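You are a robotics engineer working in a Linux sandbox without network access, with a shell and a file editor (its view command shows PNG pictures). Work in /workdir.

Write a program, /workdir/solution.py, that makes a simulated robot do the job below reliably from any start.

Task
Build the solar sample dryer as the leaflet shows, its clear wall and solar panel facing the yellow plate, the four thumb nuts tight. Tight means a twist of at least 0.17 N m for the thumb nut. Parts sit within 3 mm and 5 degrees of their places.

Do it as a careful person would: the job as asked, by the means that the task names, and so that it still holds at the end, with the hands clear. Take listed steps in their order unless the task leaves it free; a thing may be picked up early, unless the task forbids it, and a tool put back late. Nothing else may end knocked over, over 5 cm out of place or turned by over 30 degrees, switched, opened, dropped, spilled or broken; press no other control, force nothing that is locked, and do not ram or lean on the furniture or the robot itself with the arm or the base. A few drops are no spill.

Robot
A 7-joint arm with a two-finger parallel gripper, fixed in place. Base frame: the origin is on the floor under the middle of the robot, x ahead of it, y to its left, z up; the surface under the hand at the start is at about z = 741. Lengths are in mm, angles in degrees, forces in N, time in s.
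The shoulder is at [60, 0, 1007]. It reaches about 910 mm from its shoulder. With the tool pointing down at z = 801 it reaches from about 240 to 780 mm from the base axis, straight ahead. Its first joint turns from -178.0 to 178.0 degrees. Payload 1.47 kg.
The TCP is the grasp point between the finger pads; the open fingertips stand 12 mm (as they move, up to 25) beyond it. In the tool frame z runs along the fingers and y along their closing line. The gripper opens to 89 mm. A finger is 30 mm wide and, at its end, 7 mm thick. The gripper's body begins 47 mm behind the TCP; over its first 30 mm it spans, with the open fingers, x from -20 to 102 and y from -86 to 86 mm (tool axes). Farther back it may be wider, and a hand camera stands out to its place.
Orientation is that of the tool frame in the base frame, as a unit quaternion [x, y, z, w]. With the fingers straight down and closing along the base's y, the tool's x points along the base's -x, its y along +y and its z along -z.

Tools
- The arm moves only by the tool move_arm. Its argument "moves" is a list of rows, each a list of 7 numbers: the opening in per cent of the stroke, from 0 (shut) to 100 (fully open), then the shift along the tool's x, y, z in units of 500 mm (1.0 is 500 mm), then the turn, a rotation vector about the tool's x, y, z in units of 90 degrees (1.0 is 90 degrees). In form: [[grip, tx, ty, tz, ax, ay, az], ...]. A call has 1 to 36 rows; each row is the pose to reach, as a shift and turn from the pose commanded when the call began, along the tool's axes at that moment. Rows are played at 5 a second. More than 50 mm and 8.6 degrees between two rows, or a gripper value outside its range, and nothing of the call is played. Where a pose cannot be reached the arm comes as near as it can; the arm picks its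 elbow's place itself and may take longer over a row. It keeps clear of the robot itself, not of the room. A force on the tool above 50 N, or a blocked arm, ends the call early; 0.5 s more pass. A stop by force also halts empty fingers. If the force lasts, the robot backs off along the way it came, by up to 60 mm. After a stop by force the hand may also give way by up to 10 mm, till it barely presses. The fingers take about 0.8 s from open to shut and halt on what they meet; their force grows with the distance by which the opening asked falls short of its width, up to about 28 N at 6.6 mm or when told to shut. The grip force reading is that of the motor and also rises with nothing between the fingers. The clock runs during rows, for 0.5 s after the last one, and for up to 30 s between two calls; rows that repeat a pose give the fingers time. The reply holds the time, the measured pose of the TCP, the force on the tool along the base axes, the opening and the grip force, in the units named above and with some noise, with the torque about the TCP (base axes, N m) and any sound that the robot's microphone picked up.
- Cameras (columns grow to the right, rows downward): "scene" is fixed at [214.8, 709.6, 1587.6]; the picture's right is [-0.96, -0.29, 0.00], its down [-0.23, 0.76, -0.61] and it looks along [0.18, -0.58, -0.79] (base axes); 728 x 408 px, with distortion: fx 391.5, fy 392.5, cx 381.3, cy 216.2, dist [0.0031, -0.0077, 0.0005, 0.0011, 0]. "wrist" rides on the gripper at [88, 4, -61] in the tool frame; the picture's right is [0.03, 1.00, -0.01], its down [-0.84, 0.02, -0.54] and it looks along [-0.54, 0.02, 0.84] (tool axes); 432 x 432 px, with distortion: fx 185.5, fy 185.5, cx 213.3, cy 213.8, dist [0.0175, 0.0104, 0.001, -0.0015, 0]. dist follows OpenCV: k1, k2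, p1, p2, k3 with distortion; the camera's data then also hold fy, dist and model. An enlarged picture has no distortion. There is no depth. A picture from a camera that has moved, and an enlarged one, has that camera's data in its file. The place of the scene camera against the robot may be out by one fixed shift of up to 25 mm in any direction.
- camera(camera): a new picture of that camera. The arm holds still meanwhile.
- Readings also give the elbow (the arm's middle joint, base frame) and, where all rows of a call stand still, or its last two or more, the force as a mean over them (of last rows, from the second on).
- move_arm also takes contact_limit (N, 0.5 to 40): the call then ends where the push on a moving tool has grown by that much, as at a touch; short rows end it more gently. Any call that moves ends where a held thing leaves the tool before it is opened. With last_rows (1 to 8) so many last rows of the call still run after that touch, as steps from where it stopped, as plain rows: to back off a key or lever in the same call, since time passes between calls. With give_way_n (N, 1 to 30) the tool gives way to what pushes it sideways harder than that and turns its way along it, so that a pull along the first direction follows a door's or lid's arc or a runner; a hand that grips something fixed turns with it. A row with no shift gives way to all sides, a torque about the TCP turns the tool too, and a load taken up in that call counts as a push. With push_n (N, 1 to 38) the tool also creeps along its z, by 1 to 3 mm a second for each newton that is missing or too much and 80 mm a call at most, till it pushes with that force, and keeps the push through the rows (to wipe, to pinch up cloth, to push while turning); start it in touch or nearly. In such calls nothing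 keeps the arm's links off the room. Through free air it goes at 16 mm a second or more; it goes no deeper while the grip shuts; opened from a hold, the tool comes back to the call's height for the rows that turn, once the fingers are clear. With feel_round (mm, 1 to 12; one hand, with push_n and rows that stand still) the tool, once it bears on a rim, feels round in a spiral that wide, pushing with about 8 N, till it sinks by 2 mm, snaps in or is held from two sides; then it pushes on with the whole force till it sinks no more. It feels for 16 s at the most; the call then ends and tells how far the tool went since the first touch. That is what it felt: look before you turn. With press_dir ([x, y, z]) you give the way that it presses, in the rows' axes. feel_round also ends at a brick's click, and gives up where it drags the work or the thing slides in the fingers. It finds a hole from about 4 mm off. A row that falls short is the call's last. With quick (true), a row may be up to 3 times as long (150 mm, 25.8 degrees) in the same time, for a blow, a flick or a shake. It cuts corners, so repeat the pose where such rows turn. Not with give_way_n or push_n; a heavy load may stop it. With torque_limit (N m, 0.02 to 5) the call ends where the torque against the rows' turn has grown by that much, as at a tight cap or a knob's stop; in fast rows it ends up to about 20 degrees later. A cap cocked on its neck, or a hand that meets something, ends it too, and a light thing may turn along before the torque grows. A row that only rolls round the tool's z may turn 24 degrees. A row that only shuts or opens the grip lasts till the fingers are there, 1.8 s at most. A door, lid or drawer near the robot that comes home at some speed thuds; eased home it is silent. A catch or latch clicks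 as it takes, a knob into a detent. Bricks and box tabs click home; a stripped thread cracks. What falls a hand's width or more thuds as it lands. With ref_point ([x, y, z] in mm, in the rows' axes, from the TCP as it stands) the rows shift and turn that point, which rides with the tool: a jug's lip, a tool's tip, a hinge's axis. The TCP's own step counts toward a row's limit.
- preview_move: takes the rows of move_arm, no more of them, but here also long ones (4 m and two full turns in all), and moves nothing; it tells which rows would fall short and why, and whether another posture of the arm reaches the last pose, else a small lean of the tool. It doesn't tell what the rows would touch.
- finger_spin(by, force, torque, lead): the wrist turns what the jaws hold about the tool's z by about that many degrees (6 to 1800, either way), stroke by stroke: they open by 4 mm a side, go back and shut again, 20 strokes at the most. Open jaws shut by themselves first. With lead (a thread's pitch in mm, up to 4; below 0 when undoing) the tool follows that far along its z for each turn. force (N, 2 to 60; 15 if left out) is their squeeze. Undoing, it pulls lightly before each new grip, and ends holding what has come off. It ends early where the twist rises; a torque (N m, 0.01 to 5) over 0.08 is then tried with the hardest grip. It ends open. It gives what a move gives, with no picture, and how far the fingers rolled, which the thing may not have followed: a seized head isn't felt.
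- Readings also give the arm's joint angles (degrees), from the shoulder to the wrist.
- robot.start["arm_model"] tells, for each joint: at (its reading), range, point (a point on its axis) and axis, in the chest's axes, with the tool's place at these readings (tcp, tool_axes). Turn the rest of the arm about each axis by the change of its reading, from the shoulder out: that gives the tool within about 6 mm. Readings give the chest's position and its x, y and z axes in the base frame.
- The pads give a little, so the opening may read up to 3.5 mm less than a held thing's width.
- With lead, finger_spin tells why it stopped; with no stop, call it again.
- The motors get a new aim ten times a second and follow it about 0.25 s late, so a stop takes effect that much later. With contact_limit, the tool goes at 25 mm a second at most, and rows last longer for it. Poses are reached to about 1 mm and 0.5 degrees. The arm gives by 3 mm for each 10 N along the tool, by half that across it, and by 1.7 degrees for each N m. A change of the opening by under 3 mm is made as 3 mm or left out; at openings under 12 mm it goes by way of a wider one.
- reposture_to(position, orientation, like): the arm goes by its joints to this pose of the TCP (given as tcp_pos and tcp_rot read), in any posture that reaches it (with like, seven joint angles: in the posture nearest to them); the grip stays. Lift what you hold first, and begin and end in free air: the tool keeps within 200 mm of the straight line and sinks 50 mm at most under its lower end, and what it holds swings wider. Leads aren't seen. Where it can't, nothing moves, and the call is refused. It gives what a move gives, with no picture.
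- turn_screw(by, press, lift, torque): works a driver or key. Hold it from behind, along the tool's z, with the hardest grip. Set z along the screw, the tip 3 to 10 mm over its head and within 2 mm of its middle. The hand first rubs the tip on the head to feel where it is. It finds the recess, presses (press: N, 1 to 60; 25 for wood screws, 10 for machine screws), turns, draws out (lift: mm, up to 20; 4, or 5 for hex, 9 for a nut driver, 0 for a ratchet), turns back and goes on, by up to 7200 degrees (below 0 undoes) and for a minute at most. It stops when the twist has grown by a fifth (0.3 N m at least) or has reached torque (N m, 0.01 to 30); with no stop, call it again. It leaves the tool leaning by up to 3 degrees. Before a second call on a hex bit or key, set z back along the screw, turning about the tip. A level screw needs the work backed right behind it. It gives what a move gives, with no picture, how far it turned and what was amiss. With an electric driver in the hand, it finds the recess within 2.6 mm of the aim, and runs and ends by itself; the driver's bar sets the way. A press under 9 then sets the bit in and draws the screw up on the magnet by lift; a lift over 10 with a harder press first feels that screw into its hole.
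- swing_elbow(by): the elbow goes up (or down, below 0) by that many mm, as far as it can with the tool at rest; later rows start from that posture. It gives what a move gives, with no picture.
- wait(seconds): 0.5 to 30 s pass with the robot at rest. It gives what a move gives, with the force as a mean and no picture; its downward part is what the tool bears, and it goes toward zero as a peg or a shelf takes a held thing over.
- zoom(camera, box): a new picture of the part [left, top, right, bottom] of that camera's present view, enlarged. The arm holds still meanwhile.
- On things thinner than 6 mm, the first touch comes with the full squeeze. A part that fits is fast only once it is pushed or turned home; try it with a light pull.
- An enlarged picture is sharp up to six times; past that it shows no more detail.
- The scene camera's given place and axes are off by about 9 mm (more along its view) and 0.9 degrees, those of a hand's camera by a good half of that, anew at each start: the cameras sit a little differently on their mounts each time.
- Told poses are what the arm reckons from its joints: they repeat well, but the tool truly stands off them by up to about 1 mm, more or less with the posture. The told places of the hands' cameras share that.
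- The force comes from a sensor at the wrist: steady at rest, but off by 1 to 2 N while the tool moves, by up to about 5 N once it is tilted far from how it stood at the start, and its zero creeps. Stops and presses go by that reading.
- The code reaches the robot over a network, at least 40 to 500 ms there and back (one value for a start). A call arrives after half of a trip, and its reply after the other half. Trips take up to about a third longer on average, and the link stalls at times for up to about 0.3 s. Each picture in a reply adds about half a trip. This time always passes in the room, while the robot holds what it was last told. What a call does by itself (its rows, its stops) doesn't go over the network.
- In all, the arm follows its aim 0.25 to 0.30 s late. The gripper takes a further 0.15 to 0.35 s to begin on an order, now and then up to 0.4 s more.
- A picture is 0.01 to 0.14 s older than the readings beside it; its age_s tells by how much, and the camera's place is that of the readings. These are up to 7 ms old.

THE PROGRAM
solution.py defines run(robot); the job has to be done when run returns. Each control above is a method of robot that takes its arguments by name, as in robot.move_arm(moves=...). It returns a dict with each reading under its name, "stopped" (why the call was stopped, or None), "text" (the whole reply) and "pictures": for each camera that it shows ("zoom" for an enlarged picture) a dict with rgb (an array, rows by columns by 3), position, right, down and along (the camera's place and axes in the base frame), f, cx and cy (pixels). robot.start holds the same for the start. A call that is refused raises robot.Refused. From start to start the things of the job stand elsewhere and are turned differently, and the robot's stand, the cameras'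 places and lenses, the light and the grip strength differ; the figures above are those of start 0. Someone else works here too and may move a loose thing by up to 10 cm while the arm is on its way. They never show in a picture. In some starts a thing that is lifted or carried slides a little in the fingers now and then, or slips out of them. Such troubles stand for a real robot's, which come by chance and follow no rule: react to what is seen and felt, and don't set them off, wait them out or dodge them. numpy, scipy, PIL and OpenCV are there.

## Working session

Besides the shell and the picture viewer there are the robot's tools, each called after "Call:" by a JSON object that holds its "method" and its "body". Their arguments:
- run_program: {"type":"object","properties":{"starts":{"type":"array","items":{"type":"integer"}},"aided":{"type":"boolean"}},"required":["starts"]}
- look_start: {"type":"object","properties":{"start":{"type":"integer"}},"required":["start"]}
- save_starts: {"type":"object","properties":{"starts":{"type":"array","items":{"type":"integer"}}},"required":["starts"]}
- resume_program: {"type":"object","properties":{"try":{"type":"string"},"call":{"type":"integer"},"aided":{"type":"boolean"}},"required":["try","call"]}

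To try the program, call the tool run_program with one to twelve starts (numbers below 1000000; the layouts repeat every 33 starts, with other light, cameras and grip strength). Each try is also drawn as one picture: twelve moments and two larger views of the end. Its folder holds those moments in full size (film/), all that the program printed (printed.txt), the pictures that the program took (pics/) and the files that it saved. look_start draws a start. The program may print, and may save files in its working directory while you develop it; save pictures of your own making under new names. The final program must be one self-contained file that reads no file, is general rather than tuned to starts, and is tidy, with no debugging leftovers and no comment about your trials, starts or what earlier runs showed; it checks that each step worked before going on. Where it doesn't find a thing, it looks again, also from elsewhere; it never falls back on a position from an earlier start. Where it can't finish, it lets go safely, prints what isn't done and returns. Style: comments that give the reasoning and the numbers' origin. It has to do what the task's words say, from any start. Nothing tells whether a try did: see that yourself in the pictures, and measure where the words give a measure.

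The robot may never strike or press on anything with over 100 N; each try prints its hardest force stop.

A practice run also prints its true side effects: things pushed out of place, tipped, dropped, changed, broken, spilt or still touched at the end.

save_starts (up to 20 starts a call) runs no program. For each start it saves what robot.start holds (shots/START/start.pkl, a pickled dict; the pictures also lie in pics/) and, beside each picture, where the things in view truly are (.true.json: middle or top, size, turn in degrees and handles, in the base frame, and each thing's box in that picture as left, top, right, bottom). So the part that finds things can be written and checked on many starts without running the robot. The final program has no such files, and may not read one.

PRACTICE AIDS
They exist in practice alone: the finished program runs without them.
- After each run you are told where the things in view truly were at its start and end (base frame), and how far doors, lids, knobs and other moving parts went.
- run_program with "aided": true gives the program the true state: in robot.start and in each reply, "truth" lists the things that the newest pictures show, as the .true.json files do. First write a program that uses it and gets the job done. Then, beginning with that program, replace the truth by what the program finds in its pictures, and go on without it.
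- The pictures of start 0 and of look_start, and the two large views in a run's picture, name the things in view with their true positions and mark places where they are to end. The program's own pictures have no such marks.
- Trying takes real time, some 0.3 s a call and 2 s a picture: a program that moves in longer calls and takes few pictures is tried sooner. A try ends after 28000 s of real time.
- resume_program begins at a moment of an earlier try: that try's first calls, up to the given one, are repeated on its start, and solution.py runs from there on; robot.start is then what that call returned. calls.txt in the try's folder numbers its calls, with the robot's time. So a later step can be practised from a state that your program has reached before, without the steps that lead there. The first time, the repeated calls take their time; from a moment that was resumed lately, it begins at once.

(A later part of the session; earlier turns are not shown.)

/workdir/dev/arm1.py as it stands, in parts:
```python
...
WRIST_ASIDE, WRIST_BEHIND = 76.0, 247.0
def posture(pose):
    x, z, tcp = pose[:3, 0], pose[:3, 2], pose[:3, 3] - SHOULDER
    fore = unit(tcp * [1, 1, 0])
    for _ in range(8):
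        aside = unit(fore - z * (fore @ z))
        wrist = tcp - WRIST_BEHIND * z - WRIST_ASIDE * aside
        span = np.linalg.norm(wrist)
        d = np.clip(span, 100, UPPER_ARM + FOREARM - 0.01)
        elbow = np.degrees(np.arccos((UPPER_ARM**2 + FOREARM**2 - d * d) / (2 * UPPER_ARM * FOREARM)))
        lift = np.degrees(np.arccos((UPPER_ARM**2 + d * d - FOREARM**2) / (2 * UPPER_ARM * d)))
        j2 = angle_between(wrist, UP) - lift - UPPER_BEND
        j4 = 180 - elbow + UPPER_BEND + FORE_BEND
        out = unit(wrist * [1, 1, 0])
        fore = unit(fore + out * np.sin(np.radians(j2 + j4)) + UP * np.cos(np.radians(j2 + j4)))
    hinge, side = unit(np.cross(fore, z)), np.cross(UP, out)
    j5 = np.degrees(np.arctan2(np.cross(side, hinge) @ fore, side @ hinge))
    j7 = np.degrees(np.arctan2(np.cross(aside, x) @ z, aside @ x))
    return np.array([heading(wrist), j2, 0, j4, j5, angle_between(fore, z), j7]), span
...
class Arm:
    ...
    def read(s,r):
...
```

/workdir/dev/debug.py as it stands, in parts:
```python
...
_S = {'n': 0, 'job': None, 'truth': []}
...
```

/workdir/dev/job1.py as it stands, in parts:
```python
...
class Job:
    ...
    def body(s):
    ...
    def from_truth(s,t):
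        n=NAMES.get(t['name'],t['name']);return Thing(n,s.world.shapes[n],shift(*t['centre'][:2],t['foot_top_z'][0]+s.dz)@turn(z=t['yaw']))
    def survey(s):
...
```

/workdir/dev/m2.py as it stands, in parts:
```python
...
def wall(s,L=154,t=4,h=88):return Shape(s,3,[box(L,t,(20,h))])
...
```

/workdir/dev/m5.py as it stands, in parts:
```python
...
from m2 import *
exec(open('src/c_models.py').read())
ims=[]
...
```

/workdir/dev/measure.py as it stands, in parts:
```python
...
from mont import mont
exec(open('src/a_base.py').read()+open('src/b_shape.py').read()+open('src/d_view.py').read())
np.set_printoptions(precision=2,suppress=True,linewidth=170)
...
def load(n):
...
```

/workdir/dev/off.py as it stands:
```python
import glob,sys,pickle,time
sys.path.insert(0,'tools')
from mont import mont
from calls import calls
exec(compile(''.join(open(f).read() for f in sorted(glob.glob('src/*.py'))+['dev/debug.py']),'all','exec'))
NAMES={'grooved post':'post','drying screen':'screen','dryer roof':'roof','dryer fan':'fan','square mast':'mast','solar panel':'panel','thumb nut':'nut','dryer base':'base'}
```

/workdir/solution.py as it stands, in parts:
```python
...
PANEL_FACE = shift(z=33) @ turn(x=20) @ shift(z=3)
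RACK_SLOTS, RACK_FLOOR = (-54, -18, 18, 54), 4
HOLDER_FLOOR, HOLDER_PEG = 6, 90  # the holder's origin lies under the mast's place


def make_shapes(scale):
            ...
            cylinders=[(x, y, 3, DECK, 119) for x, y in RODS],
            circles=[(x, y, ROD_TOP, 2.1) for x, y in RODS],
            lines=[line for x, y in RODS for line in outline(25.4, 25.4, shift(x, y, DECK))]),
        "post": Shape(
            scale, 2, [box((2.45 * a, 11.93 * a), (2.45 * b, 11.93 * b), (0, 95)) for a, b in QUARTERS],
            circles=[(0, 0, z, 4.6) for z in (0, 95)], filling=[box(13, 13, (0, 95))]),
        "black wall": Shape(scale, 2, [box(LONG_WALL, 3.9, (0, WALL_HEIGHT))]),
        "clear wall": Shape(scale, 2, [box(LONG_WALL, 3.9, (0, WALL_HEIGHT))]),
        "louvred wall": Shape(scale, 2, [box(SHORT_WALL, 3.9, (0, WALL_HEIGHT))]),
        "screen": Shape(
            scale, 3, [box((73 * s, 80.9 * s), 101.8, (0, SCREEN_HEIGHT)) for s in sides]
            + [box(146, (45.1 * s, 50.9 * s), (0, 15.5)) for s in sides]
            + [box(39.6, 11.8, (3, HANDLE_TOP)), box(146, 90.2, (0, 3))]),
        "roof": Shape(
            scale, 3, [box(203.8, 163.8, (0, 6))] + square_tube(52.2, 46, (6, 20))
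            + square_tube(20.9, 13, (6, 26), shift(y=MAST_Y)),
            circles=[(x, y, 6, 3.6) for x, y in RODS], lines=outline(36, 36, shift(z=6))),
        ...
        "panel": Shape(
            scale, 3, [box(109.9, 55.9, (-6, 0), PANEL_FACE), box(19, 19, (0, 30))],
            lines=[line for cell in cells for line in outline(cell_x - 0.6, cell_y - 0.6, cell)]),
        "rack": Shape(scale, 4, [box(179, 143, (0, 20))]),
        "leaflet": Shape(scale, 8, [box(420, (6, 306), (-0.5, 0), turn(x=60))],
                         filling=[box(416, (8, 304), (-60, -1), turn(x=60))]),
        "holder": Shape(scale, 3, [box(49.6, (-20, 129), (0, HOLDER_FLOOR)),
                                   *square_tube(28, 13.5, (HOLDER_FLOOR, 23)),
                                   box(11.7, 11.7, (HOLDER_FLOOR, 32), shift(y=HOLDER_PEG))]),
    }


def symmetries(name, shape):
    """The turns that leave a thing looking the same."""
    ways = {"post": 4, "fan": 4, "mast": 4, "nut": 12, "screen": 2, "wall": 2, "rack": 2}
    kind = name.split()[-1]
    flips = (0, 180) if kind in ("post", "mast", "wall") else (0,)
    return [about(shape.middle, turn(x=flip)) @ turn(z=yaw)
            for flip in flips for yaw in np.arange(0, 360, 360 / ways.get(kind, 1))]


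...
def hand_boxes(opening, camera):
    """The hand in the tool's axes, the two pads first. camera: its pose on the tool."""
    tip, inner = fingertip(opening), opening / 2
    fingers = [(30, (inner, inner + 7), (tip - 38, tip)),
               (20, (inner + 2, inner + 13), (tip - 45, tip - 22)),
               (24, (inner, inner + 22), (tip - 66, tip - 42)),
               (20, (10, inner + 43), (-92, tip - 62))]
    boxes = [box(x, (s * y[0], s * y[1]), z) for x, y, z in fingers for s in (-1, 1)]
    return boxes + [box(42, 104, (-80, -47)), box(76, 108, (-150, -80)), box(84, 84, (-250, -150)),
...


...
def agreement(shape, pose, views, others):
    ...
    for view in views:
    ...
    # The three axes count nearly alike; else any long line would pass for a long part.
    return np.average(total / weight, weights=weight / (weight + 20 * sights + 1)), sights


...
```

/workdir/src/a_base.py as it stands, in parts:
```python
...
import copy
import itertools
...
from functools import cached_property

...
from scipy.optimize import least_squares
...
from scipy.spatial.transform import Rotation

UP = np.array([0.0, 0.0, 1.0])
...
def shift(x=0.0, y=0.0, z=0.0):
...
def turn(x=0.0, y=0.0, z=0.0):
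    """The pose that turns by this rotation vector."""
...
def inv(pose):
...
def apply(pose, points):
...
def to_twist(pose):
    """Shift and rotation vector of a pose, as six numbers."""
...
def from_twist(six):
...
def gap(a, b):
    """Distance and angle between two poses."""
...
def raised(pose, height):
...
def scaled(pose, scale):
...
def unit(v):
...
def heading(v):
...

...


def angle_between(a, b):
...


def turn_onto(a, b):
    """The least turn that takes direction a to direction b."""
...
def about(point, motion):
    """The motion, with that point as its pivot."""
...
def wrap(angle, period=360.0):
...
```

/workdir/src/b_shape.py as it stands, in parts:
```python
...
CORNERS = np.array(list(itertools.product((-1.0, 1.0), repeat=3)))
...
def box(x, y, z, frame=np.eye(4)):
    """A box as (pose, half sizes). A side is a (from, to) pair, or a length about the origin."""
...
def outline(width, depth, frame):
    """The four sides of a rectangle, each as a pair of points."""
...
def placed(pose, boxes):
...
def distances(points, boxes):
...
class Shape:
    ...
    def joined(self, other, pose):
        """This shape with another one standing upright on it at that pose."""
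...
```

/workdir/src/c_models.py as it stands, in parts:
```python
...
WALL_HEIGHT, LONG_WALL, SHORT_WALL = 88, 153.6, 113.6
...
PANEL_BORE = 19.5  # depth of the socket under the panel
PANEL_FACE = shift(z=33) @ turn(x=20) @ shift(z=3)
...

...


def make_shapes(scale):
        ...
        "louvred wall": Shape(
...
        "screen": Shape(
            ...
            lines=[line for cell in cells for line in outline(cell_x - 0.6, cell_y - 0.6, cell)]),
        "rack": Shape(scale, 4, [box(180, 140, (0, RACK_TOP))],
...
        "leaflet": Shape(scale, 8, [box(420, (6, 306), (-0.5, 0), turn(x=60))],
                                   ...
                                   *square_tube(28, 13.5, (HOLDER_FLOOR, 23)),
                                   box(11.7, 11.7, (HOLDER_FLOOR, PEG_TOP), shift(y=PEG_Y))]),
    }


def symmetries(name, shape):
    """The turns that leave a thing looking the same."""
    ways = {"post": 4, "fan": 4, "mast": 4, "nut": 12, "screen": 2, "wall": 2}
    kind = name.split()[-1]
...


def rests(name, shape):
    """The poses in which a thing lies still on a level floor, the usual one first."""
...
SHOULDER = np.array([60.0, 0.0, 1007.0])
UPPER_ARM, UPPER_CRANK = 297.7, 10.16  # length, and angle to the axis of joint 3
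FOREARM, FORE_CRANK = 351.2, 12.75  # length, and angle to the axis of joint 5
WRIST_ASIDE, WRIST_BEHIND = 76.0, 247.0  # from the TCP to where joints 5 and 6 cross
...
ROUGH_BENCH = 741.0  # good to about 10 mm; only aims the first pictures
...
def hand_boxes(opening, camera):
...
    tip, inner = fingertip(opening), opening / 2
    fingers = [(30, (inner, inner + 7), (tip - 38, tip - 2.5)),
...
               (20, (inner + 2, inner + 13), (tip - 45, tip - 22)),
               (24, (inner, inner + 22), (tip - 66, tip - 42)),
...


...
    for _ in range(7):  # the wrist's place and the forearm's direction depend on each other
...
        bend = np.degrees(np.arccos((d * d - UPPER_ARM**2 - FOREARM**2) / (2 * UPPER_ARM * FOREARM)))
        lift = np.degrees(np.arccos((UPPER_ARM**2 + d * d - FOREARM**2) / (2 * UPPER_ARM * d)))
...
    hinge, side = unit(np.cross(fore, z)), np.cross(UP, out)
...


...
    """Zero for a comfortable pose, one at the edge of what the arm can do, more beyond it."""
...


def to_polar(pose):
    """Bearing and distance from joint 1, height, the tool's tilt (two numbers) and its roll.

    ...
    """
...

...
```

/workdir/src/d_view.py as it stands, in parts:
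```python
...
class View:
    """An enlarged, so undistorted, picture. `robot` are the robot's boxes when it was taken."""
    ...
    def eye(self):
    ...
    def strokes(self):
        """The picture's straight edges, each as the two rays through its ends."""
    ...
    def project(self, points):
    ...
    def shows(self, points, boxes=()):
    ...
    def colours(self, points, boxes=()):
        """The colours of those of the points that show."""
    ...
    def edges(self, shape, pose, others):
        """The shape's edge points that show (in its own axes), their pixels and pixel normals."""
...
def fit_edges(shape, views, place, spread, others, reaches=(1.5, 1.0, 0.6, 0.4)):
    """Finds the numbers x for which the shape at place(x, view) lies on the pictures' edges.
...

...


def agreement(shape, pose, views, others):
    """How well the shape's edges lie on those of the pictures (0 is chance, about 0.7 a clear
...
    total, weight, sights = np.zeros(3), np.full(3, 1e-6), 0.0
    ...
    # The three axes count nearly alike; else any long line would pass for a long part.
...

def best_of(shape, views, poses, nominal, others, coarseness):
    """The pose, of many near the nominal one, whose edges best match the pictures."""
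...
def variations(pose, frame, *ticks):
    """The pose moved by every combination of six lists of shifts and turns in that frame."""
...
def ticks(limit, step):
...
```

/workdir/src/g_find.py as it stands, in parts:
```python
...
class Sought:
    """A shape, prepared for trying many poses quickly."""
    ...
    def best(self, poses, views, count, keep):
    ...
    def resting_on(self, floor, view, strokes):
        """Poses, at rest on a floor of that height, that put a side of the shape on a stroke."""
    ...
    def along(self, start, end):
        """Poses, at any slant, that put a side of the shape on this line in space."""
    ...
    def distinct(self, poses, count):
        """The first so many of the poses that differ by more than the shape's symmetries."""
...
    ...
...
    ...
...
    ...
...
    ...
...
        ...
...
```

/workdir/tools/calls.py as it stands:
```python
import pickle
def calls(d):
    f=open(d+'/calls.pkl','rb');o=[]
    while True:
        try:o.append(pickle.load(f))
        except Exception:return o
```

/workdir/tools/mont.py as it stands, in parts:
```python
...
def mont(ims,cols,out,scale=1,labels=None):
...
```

View /workdir/v/a.png

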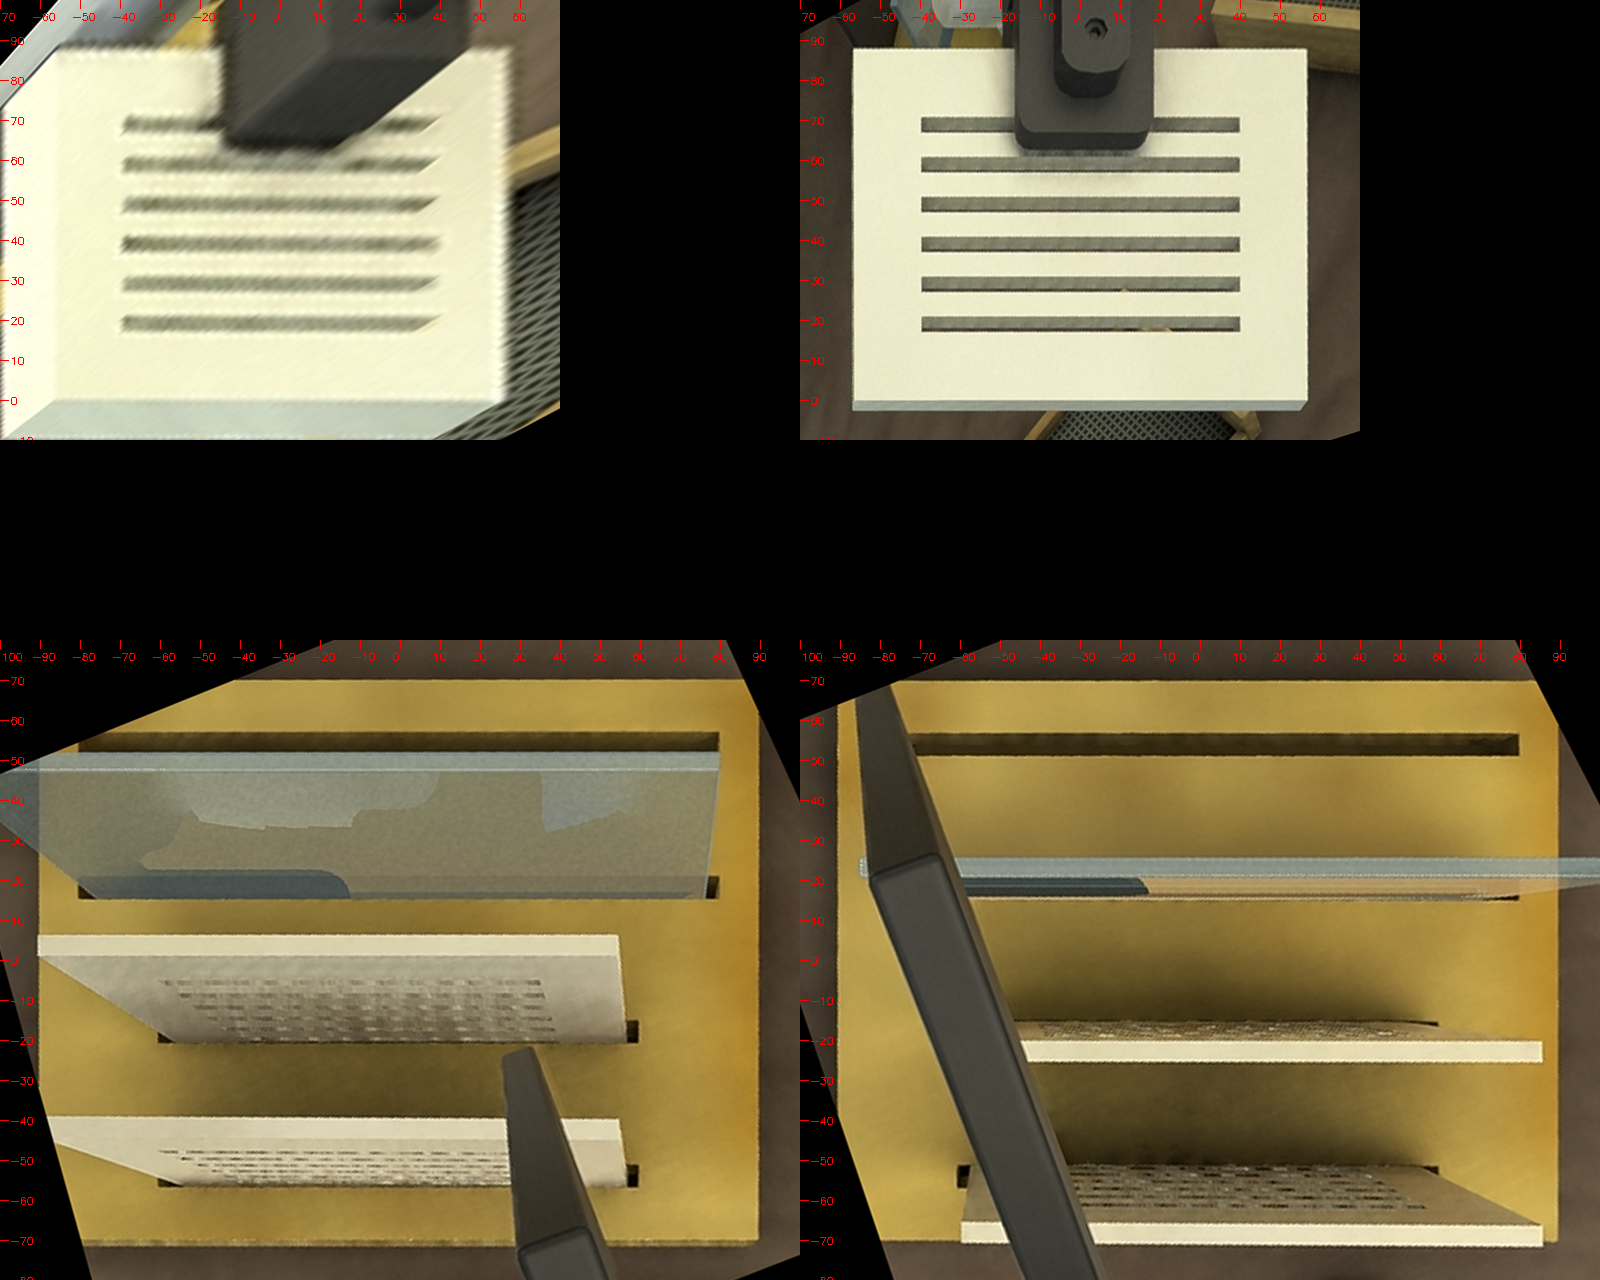

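```bash
cd /workdir && python - <<'E'
p='src/c_models.py';t=open(p).read()
def rep(a,b):
    global t
    assert a in t,a
    t=t.replace(a,b)
rep('''            scale, 2, [box(SHORT_WALL, 3.9, (0, WALL_HEIGHT))]),''','''            scale, 2, [box(SHORT_WALL, 3.9, (0, WALL_HEIGHT))],
            lines=[line for z in (19, 69) for s in sides  # the outer slits tell enough
                   for line in outline(80, 4, shift(0, 1.95 * s, z) @ turn(x=90))]),''')
rep('''[box(179, 143, (0, 20))],
                      lines=[line for y, length in zip(RACK_SLOTS, (SHORT_WALL, SHORT_WALL, LONG_WALL, LONG_WALL))
                             for line in outline(length + 4, 6, shift(0, y, 20))]),''','''[box(180, 140, (0, RACK_TOP))],
                      lines=[line for y, length in RACK_SLOTS
                             for line in outline(length, 6, shift(0, y, RACK_TOP))]),''')
rep('RACK_SLOTS, RACK_FLOOR = (-54, -18, 18, 54), 4','RACK_SLOTS = [(-54, 120), (-18, 120), (18, 160), (54, 160)]  # place and length\nRACK_FLOOR, RACK_TOP = 4, 20')
rep(', "wall": 2, "rack": 2}',', "wall": 2}')
rep('''HOLDER_FLOOR, HOLDER_PEG = 6, 90  # the holder's origin lies under the mast's place
''','''HOLDER_FLOOR, PEG_TOP, PEG_Y = 6, 32, 90  # the holder's origin lies under the mast's place

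# Large things come first: once they are known, their edges can't be taken for small ones.
KIT = {"base": 1, "leaflet": 1, "rack": 1, "roof": 1, "screen": 2, "louvred wall": 2, "black wall": 1,
       "clear wall": 1, "holder": 1, "panel": 1, "post": 4, "fan": 1, "nut": 4, "mast": 1}
''')
rep('(HOLDER_FLOOR, 32), shift(y=HOLDER_PEG)','(HOLDER_FLOOR, PEG_TOP), shift(y=PEG_Y)')
rep('''    """The hand in the tool's axes, the two pads first. camera: its pose on the tool."""''','''    """The hand in the tool's axes, the pads' four boxes first. camera: its pose on the tool."""''')
rep('''[(30, (inner, inner + 7), (tip - 38, tip)),
''','''[(30, (inner, inner + 7), (tip - 38, tip - 2.5)),
               (25, (inner, inner + 7), (tip - 5, tip)),  # the corners are rounded
''')
a=t.index('def posture(pose)');b=t.index('def to_polar')
t=t[:a]+'''def posture(poses):
    """Joint angles that reach a pose, or many, with the elbow straight up; and the wrist's place."""
    x, y, z, tcp = np.moveaxis(poses[..., :3, :], -1, 0)
    fore = unit((tcp - SHOULDER) * [1, 1, 0])
    for _ in range(7):  # the wrist's place and the forearm's direction depend on each other
        aside = unit(fore - z * dot(fore, z)[..., None])
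        wrist = tcp - SHOULDER - WRIST_BEHIND * z - WRIST_ASIDE * aside
        d = np.clip(np.linalg.norm(wrist, axis=-1), 100, UPPER_ARM + FOREARM - 0.01)
        bend = np.degrees(np.arccos((d * d - UPPER_ARM**2 - FOREARM**2) / (2 * UPPER_ARM * FOREARM)))
        lift = np.degrees(np.arccos((UPPER_ARM**2 + d * d - FOREARM**2) / (2 * UPPER_ARM * d)))
        j2, j4 = angle_between(wrist, UP) - lift - UPPER_CRANK, bend + UPPER_CRANK + FORE_CRANK
        out, slope = unit(wrist * [1, 1, 0]), np.radians(j2 + j4)[..., None]
        fore = unit(0.5 * fore + out * np.sin(slope) + UP * np.cos(slope))
    hinge, side = unit(np.cross(fore, z)), np.cross(UP, out)
    j5 = heading([dot(side, hinge), dot(np.cross(side, hinge), fore)])
    j7 = heading([dot(aside, x), -dot(aside, y)])
    return np.array([heading(wrist.T).T, j2, 0 * j2, j4, j5, angle_between(fore, z), j7]), SHOULDER + wrist


def strain(poses):
    """Zero for a comfortable pose, one at the edge of what the arm can do, more beyond it."""
    (_, j2, _, j4, j5, j6, j7), wrist = posture(poses)
    span = np.linalg.norm(wrist - SHOULDER, axis=-1)
    return np.max([0 * span, (span - 590) / 55, (j4 - 160) / 17, (abs(j7) - 125) / 45,
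                   (abs(j5) - 70) / 50, (22 - j6) / 14,
                   (-45 - j2) / 25], 0)  # leaning far back, the elbow nears the camera's pole


'''+t[b:]
open(p,'w').write(t)

p='src/a_base.py';t=open(p).read()
rep('''def angle_between(a, b):
    return np.degrees(np.arccos(np.clip(unit(a) @ unit(b), -1, 1)))''','''def dot(a, b):
    return (a * b).sum(-1)


def angle_between(a, b):
    return np.degrees(np.arccos(np.clip(dot(unit(a), unit(b)), -1, 1)))''')
rep('import itertools\n','import itertools\nfrom collections import namedtuple\n')
rep('from scipy.spatial','from scipy.sparse.csgraph import dijkstra\nfrom scipy.spatial')
open(p,'w').write(t)

p='src/d_view.py';t=open(p).read()
rep('''def agreement(shape, pose, views, others):
    """How well the shape's edges lie on those of the pictures (0 is chance, about 0.7 a clear
    sight), and how much of the shape shows, counted in whole sights."""''','''Agreement = namedtuple("Agreement", "match sights evidence")


def agreement(shape, pose, views, others):
    """How well the shape's edges lie on those of the pictures (0 is chance, about 0.7 a clear
    sight), how much of the shape shows, counted in whole sights, and how much edge it explains."""''')
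rep('''    return np.average(total / weight, weights=weight / (weight + 20 * sights + 1)), sights''','''    match = np.average(total / weight, weights=weight / (weight + 20 * sights + 1))
    return Agreement(match, sights, total.sum() - 0.25 * weight.sum())''')
open(p,'w').write(t)
E
cat > src/f_world.py <<'E'
# ---------------------------------------------------------------------------------------------
# What stands where
# ---------------------------------------------------------------------------------------------

class Thing:
    def __init__(self, name, shape, pose):
        self.name, self.shape, self.pose = name, shape, pose

    @property
    def boxes(self):
        return placed(self.pose, self.shape.boxes)

    @property
    def skin(self):
        return apply(self.pose, self.shape.skin)

    @property
    def middle(self):
        return apply(self.pose, self.shape.middle)

    def off(self, pose):
        """How far, in mm and degrees, the thing is from lying as it would at that pose."""
        angle = min(gap(pose, self.pose @ s)[1] for s in symmetries(self.name, self.shape))
        return (np.linalg.norm(self.middle - apply(pose, self.shape.middle)),
                angle_between(pose[:3, 2], self.pose[:3, 2]) if self.name == "nut" else angle)


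class Body:
    """What moves with the tool, in the tool's axes: the hand and perhaps a part."""

    def __init__(self, boxes):
        self.boxes, self.skin = boxes, skin(boxes, 16)


class World:
    AMPLE = 30.0  # more room than this is never asked for

    def __init__(self):
        self.things, self.wanted = [], dict(KIT)
        self.set_sizes(0.96, ROUGH_BENCH)

    def set_sizes(self, scale, bench):
        self.scale, self.bench, self.shapes = scale, bench, make_shapes(scale)

    def named(self, *names):
        return [thing for thing in self.things if thing.name in names]

    def besides(self, thing):
        return [other for other in self.things if other is not thing]

    def missing(self):
        return [name for name, count in self.wanted.items() if len(self.named(name)) < count]

    @property
    def dryer(self):
        """The base, with all that has been built on it."""
        return self.named("base")[0]

    def join(self, thing, seat):
        self.things.remove(thing)
        self.wanted[thing.name] -= 1
        self.dryer.shape = self.shapes["base"] = self.dryer.shape.joined(thing.shape, seat)

    def round_about(self, thing):
        """The boxes of the other things that are near enough to hide some of this one."""
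        return [b for other in self.besides(thing)
                if np.linalg.norm(other.middle - thing.middle) < other.shape.radius + thing.shape.radius + 80
                for b in other.boxes]

    def room(self, body, pose, things):
        """The least distance of the body at that pose from the bench and those things."""
        points = apply(pose, body.skin)
        room = min(self.AMPLE, points[:, 2].min() - self.bench)
        for thing in things:
            shape, local = thing.shape, apply(inv(thing.pose), points)
            near = local[(np.abs(local - shape.middle) < shape.size / 2 + max(room, 0) + 10).all(1)]
            if len(near):
                room = min(room, distances(near, shape.boxes).min(),
                           distances(apply(inv(pose) @ thing.pose, shape.skin), body.boxes).min())
        return room

    def floors(self):
        """The level faces that are wide enough to lie on, each as its middle and radius."""
        return [(self.bench * UP, np.inf)] + [
            (apply(frame, half * UP), np.hypot(*half[:2])) for thing in self.things if thing.name != "fan"
            for frame, half in thing.boxes if frame[2, 2] > 0.999 and min(half[:2]) > 20]

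    def at_rest(self, thing):
        """The thing's pose made exact, if it lies level on a floor within what a fit can tell."""
        shape = thing.shape
        ups = np.array([(rest @ s)[2] for rest in rests(thing.name, shape) for s in symmetries(thing.name, shape)])
        angles = angle_between(ups[:, :3], thing.pose[2, :3])
        up = ups[angles.argmin()]
        pose = thing.pose @ about(shape.middle, turn_onto(up[:3], thing.pose[2, :3]))
        above = min((pose[2, 3] - up[3] - middle[2] for middle, radius in self.floors()
                     if np.hypot(*(thing.middle - middle)[:2]) < radius), key=abs)
        if thing.name == "base" or (angles.min() < np.degrees(2 / shape.radius) and abs(above) < 2.5):
            return raised(pose, -above)
        return None

    def agreement(self, thing, views):
        return agreement(thing.shape, thing.pose, views, self.round_about(thing))

    def fit(self, thing, views, spread, reaches=(1.5, 1.0, 0.6, 0.4)):
        def place(x, _):
            return about(thing.middle, from_twist(x)) @ thing.pose

        x, _ = fit_edges(thing.shape, views, place, spread, self.round_about(thing), reaches)
        thing.pose = place(x, None)

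    def refit(self, thing, views, reach=0.0, swing=0.0):
        """Fits a thing anew, searching `reach` mm and `swing` degrees round its pose."""
        if reach:
            step = max(1.0, reach / 12)
            shifts, turns = ticks(reach, step), ticks(swing, np.degrees(step / np.hypot(*thing.shape.size[:2] / 2)))
            poses = variations(thing.pose, shift(*thing.middle), shifts, shifts, [0], [0], [0], turns)
            thing.pose = best_of(thing.shape, views, poses, thing.pose, self.round_about(thing), step)
        if thing.name not in ("base", "rack"):
            self.fit(thing, views, (3, 3, 2, 3, 3, 3), (2.5, 1.5, 1.0, 0.6))
        level = self.at_rest(thing)
        if level is not None:
            thing.pose = level
            self.fit(thing, views, (2, 2, 0.3, 0.05, 0.05, 2))
        return self.agreement(thing, views)
E
cat >> src/g_find.py <<'E'


def lines_in_space(views, bench, known):
    """The ends of the straight edges that several pictures agree on, and that lie on none of the
    known boxes; the clearest first."""
    lines = [np.zeros((0, 2, 3))]
    for a, b in itertools.combinations(views, 2):
        if np.linalg.norm(a.eye - b.eye) > 260:
            continue
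        # A stroke and its camera span a plane; the edge is where two such planes meet.
        planes_a, planes_b = (unit(np.cross(v.strokes[:, 0], v.strokes[:, 1])) for v in (a, b))
        depths = (planes_b @ (b.eye - a.eye)) / (a.strokes @ planes_b.T + 1e-9)
        heights = a.eye[2] + a.strokes[..., 2:] * depths - bench
        i, j = np.nonzero(((heights > -4) & (heights < 220)).all(1) & (np.abs(planes_a @ planes_b.T) < 0.99))
        ends = a.eye + a.strokes[i] * depths[i, :, j][..., None]
        run = b.strokes[j, 1:] - b.strokes[j, :1]
        low, high = np.sort(dot(unit(ends - b.eye) - b.strokes[j, :1], run) / dot(run, run)).T
        lines.append(ends[np.minimum(high, 1) - np.maximum(low, 0) > 0.6 * (np.maximum(high, 1) - np.minimum(low, 0))])
    lines = np.concatenate(lines)[:30000]
    if not len(lines):
        return []
    runs = lines[:, 1:] - lines[:, :1]
    points, support = lines[:, :1] + np.linspace(0.05, 0.95, 9)[:, None] * runs, 0
    for view in views:
        match, length = view.match(apply(inv(view.pose), points), unit(runs) @ view.pose[:3, :3], view.coarse_code)
        support = support + ((match - 0.35) * (length > 0)).mean(1)
    return [lines[k] for k in np.argsort(-support * np.linalg.norm(runs[:, 0], axis=1)**0.3)[:2000]
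            if np.median(distances(points[k], known)) > 2]


class Finder:
    # Matches of true poses lie above FOUND, and those of chance alignments mostly below it.
    # A thing that is already known needs less, since no search has had the chance to fit noise.
    FOUND, STILL_THERE = 0.38, 0.28

    def __init__(self, world):
        self.world = world

    def homes(self, name):
        """Where the kit's stands would hold a part, with the play that they leave it."""
        stand, places = None, []
        if name.endswith("wall"):
            stand, places = "rack", [shift(x, y, RACK_FLOOR) @ turn(x=lean) for y, _ in RACK_SLOTS
                                     for x in (-2, 0, 2) for lean in ticks(6, 1.5)]
        elif name == "mast":
            stand, places = "holder", [shift(z=HOLDER_FLOOR)]
        elif name == "panel":
            stand, places = "holder", [shift(0, PEG_Y, PEG_TOP - PANEL_BORE) @ turn(z=a) for a in range(0, 360, 90)]
        poses = [thing.pose @ scaled(place, self.world.scale) for thing in self.world.named(stand) for place in places]
        return np.reshape(poses, (-1, 4, 4))

    def candidates(self, name, views, count, lines):
        world, sought = self.world, Sought(name, self.world.shapes[name])
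        poses = [self.homes(name)]
        for view, (middle, radius) in itertools.product(views, world.floors()):
            if radius == np.inf or view.shows(middle + 0.5 * radius * CORNERS).any():
                some = sought.resting_on(middle[2], view, view.strokes)
                poses.append(sought.best(some[np.hypot(*(some[:, :2, 3] - middle[:2]).T) < radius], [view], 60, 100))
        slanted = (some for line in lines if len(some := sought.along(*line)))
        poses += [sought.best(some, views, 60, 20) for some in itertools.islice(slanted, 100)]
        poses = np.concatenate(poses)
        # A thing can't have its middle inside a known one.
        poses = sought.best(poses, views, 160, 3000)
        poses = poses[distances(poses[:, :3] @ np.r_[sought.shape.middle, 1], self.known_boxes()) > 1]
        return sought.distinct(poses[:800], 3 * count + 6)

    def known_boxes(self):
        return [b for thing in self.world.things for b in thing.boxes]

    def find(self, name, views, count=1, lines=()):
        """Up to so many things of that name besides the known ones, each with its agreement."""
        world, found = self.world, []
        for pose in self.candidates(name, views, count, lines):
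            thing = Thing(name, world.shapes[name], pose)
            seen = world.refit(thing, self.showing(thing, views))
            # A thing rests on something, and doesn't pass through any but its stand.
            room = world.room(thing.shape, thing.pose, world.things)
            possible = (abs(room) < 3.5 or name == "leaflet"
                        or any(max(thing.off(home)) < 4 for home in self.homes(name)))
            if _S.get("verbose"): log("  cand", name, thing.middle, angle_between(thing.pose[:3, 2], UP), np.array(seen), room)  #DBG
            if possible and seen.match * seen.sights / (seen.sights + 0.15) > self.FOUND:
                found.append((thing, seen))
        # Of readings of the same edges, the one that explains most is the true one.
        kept = []
        for thing, seen in sorted(found, key=lambda pair: -pair[1].evidence):
            if all(distances(thing.skin, other.boxes).min() > -1 for other, _ in kept):
                kept.append((thing, seen))
        return sorted(kept, key=lambda pair: -pair[1].match * pair[1].sights / (pair[1].sights + 0.5))[:count]

    @staticmethod
    def showing(thing, views):
        return [view for view in views if view.shows(thing.skin[::5]).any()]

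    def take_stock(self, views, fallen=False):
        """Forgets things that are no longer in their places, and finds missing ones. With
        `fallen`, it also looks for things that lean on others."""
        world = self.world
        for thing in list(world.things):
            some = self.showing(thing, views)
            if thing.name != "leaflet" and world.agreement(thing, some).sights > 1.2:
                if world.refit(thing, some, 6, 5).match < self.FOUND:
                    log("forget", thing.name, thing.middle, np.array(world.agreement(thing, some)))  #DBG
                    world.things.remove(thing)
        for name in world.missing():
            lines = lines_in_space(views, world.bench, self.known_boxes()) if fallen else []
            found = self.find(name, views, world.wanted[name] - len(world.named(name)), lines)
            log("found", name, [(t.middle.round(), round(angle_between(t.pose[:3, 2], UP)), np.array(s[:2])) for t, s in found])  #DBG
            world.things += [thing for thing, _ in found]
        self.name_long_walls(views)

    def name_long_walls(self, views):
        """The black and the clear wall have one shape; the darker is the black one."""
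        walls = self.world.named("black wall", "clear wall")
        tones = [np.concatenate([view.colours(wall.middle + 0.98 * (wall.skin - wall.middle),
                                              self.world.round_about(wall)) for view in views]) for wall in walls]
        if len(walls) == 2 and min(map(len, tones)) > 100:
            log("wall tones", [np.median(t) for t in tones])  #DBG
            darker = int(np.median(tones[1]) < np.median(tones[0]))
            walls[darker].name, walls[1 - darker].name = "black wall", "clear wall"
E
cat > dev/t_find.py <<'E'
exec(open('dev/off.py').read())
cal=pickle.load(open('data/cal.pkl','rb'))
_log=log
def log(*a):
    if a[0] in('wall tones','  cand'):_log(*a)
for n in map(int,sys.argv[1:]):
    out,truth,mount=pickle.load(open(f'data/{n}.pkl','rb'));C,B,s=cal[n]
    w=World();w.set_sizes(s,B[2,3]);w.things=[Thing('base',w.shapes['base'],B)]
    V=[View(p,C,placed(T,hand_boxes(wd,mount@C)),.5) for tag,p,T,wd in out if tag=='survey']
    t0=time.time();F=Finder(w);F.take_stock(V);o=[]
    for t in w.things:
        a=w.agreement(t,V);d=min([np.linalg.norm(t.middle-u['centre']) for u in truth if NAMES.get(u['name'],u['name'])==t.name],default=-1)
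        if a.match<.5 or a.sights<1.5 or d>3:o.append('%s %.2f/%.1f d%.0f t%.0f'%(t.name,a.match,a.sights,d,angle_between(t.pose[:3,2],UP)))
    un=[u['name'] for u in truth if min([np.linalg.norm(t.middle-u['centre']) for t in w.named(NAMES.get(u['name'],u['name']))],default=99)>5]
    ro=[round(wrap(heading(t.pose[:3,0])-u['yaw'])) for u in truth for t in w.named(NAMES.get(u['name'])) if t.name in('roof','panel')]
    rk=[round(apply(inv(w.named('rack')[0].pose),t.middle)[1]) for t in w.named('black wall')]
    print(n,'%.0fs'%(time.time()-t0),'missing',w.missing(),'unmatched',un,ro,rk,[t.name for t in w.things if t.pose[2,2]<.99],' | '.join(o))
E
(python dev/t_find.py 0 1 2 4 6 > /tmp/o1 2>&1 & python dev/t_find.py 7 8 10 15 16 > /tmp/o2 2>&1; wait); cat /tmp/o1 /tmp/o2
```

```text
   0.0 wall tones [np.float64(124.0), np.float64(44.0)]
0 33s missing [] unmatched ['dryer base'] [0, 0] [52] [] base 0.69/3.9 d6 t0 | leaflet 0.82/1.3 d-1 t0 | nut 0.88/4.0 d209 t0 | nut 0.83/5.4 d211 t0 | nut 0.82/4.8 d291 t0
   0.0 wall tones [np.float64(137.0), np.float64(69.0)]
1 37s missing [] unmatched ['black wall'] [0, 0] [25] ['black wall'] base 0.70/3.2 d4 t0 | leaflet 0.90/1.1 d-1 t0 | rack 0.75/1.3 d-1 t0 | black wall 0.60/2.5 d38 t90 | post 0.66/1.1 d2 t0 | nut 0.88/3.2 d375 t0 | nut 0.86/3.3 d267 t0 | nut 0.85/3.5 d162 t0
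   0.0 wall tones [np.float64(101.0), np.float64(56.0)]
2 48s missing [] unmatched ['dryer base', 'clear wall'] [0, 0] [55] ['clear wall'] base 0.63/4.0 d5 t0 | leaflet 0.87/1.2 d-1 t0 | clear wall 0.68/1.6 d301 t86 | nut 0.86/4.0 d165 t0 | nut 0.87/3.0 d231 t0 | nut 0.76/5.9 d176 t0
   0.0 wall tones [np.float64(129.0), np.float64(80.0)]
4 42s missing [] unmatched ['black wall'] [0, 0] [24] ['black wall'] base 0.67/4.0 d5 t0 | leaflet 0.87/1.1 d-1 t0 | rack 0.79/1.5 d-1 t0 | black wall 0.54/2.5 d38 t89 | nut 0.88/4.5 d169 t0 | nut 0.82/5.3 d302 t0 | nut 0.81/5.0 d169 t0
6 43s missing ['clear wall'] unmatched ['clear wall'] [0, 0] [52] [] base 0.52/4.5 d5 t0 | leaflet 0.77/1.3 d-1 t0 | roof 0.48/5.3 d2 t0 | louvred wall 0.40/3.0 d1 t0 | post 0.50/3.5 d1 t0 | post 0.44/3.3 d1 t0 | post 0.40/7.6 d2 t0 | post 0.41/3.6 d1 t0 | nut 0.83/3.4 d42 t0 | nut 0.69/8.0 d305 t0 | nut 0.65/9.0 d265 t0
   0.0 wall tones [np.float64(102.0), np.float64(66.0)]
7 24s missing [] unmatched ['black wall'] [0, 1] [-29] ['black wall'] base 0.66/3.3 d4 t0 | leaflet 0.78/0.6 d-1 t0 | louvred wall 0.66/2.4 d3 t0 | black wall 0.72/1.7 d212 t86 | nut 0.93/3.0 d289 t0 | nut 0.80/4.1 d188 t0 | nut 0.77/4.5 d114 t0
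8 42s missing ['clear wall', 'mast'] unmatched ['clear wall', 'black wall', 'square mast'] [0, -1] [19] ['panel'] base 0.67/4.5 d5 t0 | leaflet 0.81/0.7 d-1 t0 | black wall 0.63/1.9 d36 t1 | nut 0.87/4.3 d48 t0 | nut 0.80/5.0 d101 t0 | nut 0.81/4.6 d225 t0
   0.0 wall tones [np.float64(50.0), np.float64(142.0)]
10 53s missing ['louvred wall', 'post'] unmatched ['dryer base', 'grooved post', 'louvred wall', 'square mast'] [0, 0] [17] ['mast'] base 0.66/4.0 d5 t0 | leaflet 0.82/1.4 d-1 t0 | louvred wall 0.44/3.1 d1 t1 | post 0.49/4.1 d1 t0 | nut 0.70/6.3 d247 t0 | nut 0.63/7.0 d80 t0 | nut 0.63/7.0 d42 t0 | mast 0.46/3.8 d689 t90
   0.0 wall tones [np.float64(163.0), np.float64(76.0)]
15 38s missing [] unmatched ['dryer base'] [0, 0] [53] [] base 0.68/4.4 d5 t0 | leaflet 0.63/1.0 d-1 t0 | panel 0.62/1.0 d0 t3 | nut 0.86/3.7 d280 t0 | nut 0.82/5.6 d63 t0 | nut 0.84/3.0 d63 t0
   0.0 wall tones [np.float64(111.0), np.float64(87.0)]
16 38s missing [] unmatched ['black wall'] [0, -1] [-24] ['black wall', 'panel'] base 0.62/4.4 d5 t0 | leaflet 0.84/0.8 d-1 t0 | black wall 0.67/2.1 d80 t90 | post 0.64/2.2 d3 t0 | nut 0.88/3.7 d107 t0 | nut 0.90/3.0 d303 t0 | nut 0.83/4.6 d86 t0 | mast 0.50/2.8 d2 t0
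```

```bash
cd /workdir && cat > /tmp/a.py <<'E'
exec(open('dev/off.py').read())
cal=pickle.load(open('data/cal.pkl','rb'))
ims=[]
for n in (6,10,8):
    out,truth,mount=pickle.load(open(f'data/{n}.pkl','rb'));C,B,s=cal[n]
    print(n,to_twist(C),to_twist(mount),s,B[2,3])
    w=World();w.set_sizes(s,B[2,3]);w.things=[Thing('base',w.shapes['base'],B)]
    V=[View(p,C,placed(T,hand_boxes(wd,mount@C)),.5) for tag,p,T,wd in out if tag=='survey'];print([round(v.grain,4) for v in V[::4]],V[0].size,V[0].f,V[-1].f)
    for nm in ('grooved post','square mast'):
        u=[u for u in truth if u['name']==nm][0];t=Thing(NAMES[nm],w.shapes[NAMES[nm]],shift(*u['centre'][:2],u['foot_top_z'][0])@turn(z=u['yaw']))
        U=Finder.showing(t,V);print(w.refit(t,U,3,3),[round(w.agreement(t,[v]).match,2) for v in U],t.middle)
        for v in [v for v in U if w.agreement(t,[v]).sights>.8][:3]:
            c=v.project(t.middle);k=4;M=np.array([[k,0,160-k*c[0]],[0,k,160-k*c[1]]]);im=cv2.warpAffine(v.rgb[...,::-1].copy(),M,(320,320),flags=cv2.INTER_CUBIC)
            for p in v.edges(t.shape,t.pose,[])[1][::3]:cv2.circle(im,tuple(np.rint(M@np.r_[p,1]).astype(int)),0,(0,0,255),-1)
            ims.append(im)
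mont(ims,6,'v/a.png',.8)
E
python /tmp/a.py
```

```text
6 [ 4.51 -0.03 -4.65  0.28  0.04  0.22] [ 90.7   -5.4  -58.5  -26.76 -21.77  89.47] 0.9765679572021199 744.1153098878002
[0.016, 0.0114, 0.0138, 0.0114, 0.0128, 0.013] [432 432] 346.2 406.3
Agreement(match=np.float64(0.3999455475657501), sights=np.float64(7.5649181785839525), evidence=np.float64(496.71142993246553)) [np.float64(0.26), np.float64(0.33), np.float64(0.42), np.float64(0.35), np.float64(0.35), np.float64(0.43), np.float64(0.51), np.float64(0.44), np.float64(0.22)] [317.35 134.12 790.39]
Agreement(match=np.float64(0.49834798964317994), sights=np.float64(3.994350282485876), evidence=np.float64(99.2614834886264)) [np.float64(0.43), np.float64(0.55), np.float64(0.59), np.float64(0.47)] [ 446.43 -361.81  786.43]
10 [-0.07  0.54  0.54 -0.02 -0.73  0.3 ] [ 88.16  -6.63 -58.46 -26.01 -23.65  88.11] 0.9285712719601451 730.3886393872386
[0.0169, 0.0138, 0.0156, 0.0107, 0.0132, 0.0134] [432 432] 351.4 410.4
Agreement(match=np.float64(0.4865319535565338), sights=np.float64(4.056600875336057), evidence=np.float64(262.77279233055833)) [np.float64(-0.04), np.float64(0.44), np.float64(0.45), np.float64(0.55), np.float64(0.51)] [ 353.72 -190.41  774.59]
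Agreement(match=np.float64(0.45618551184559153), sights=np.float64(2.598870056497175), evidence=np.float64(45.99113404274546)) [np.float64(0.46), np.float64(0.54), np.float64(0.29)] [ 452.88 -578.47  769.46]
8 [ 1.12  3.16  1.23 -0.1   0.28  0.54] [ 92.2    0.1  -58.7  -23.95 -19.53  88.61] 0.994748951305691 744.2407824027528
[0.0172, 0.0123, 0.0186, 0.0148, 0.0104, 0.0145] [432 432] 336.6 398.9
Agreement(match=np.float64(0.6699307952167594), sights=np.float64(2.538444962733864), evidence=np.float64(249.7060831148619)) [np.float64(0.73), np.float64(0.63), np.float64(0.66), np.float64(0.6)] [647.2  340.9  791.63]
Agreement(match=np.float64(0.44881098921250084), sights=np.float64(2.9265536723163845), evidence=np.float64(49.376202686369666)) [np.float64(0.4), np.float64(0.5), np.float64(0.5), np.float64(0.34)] [698.58 -74.11 784.07]
```

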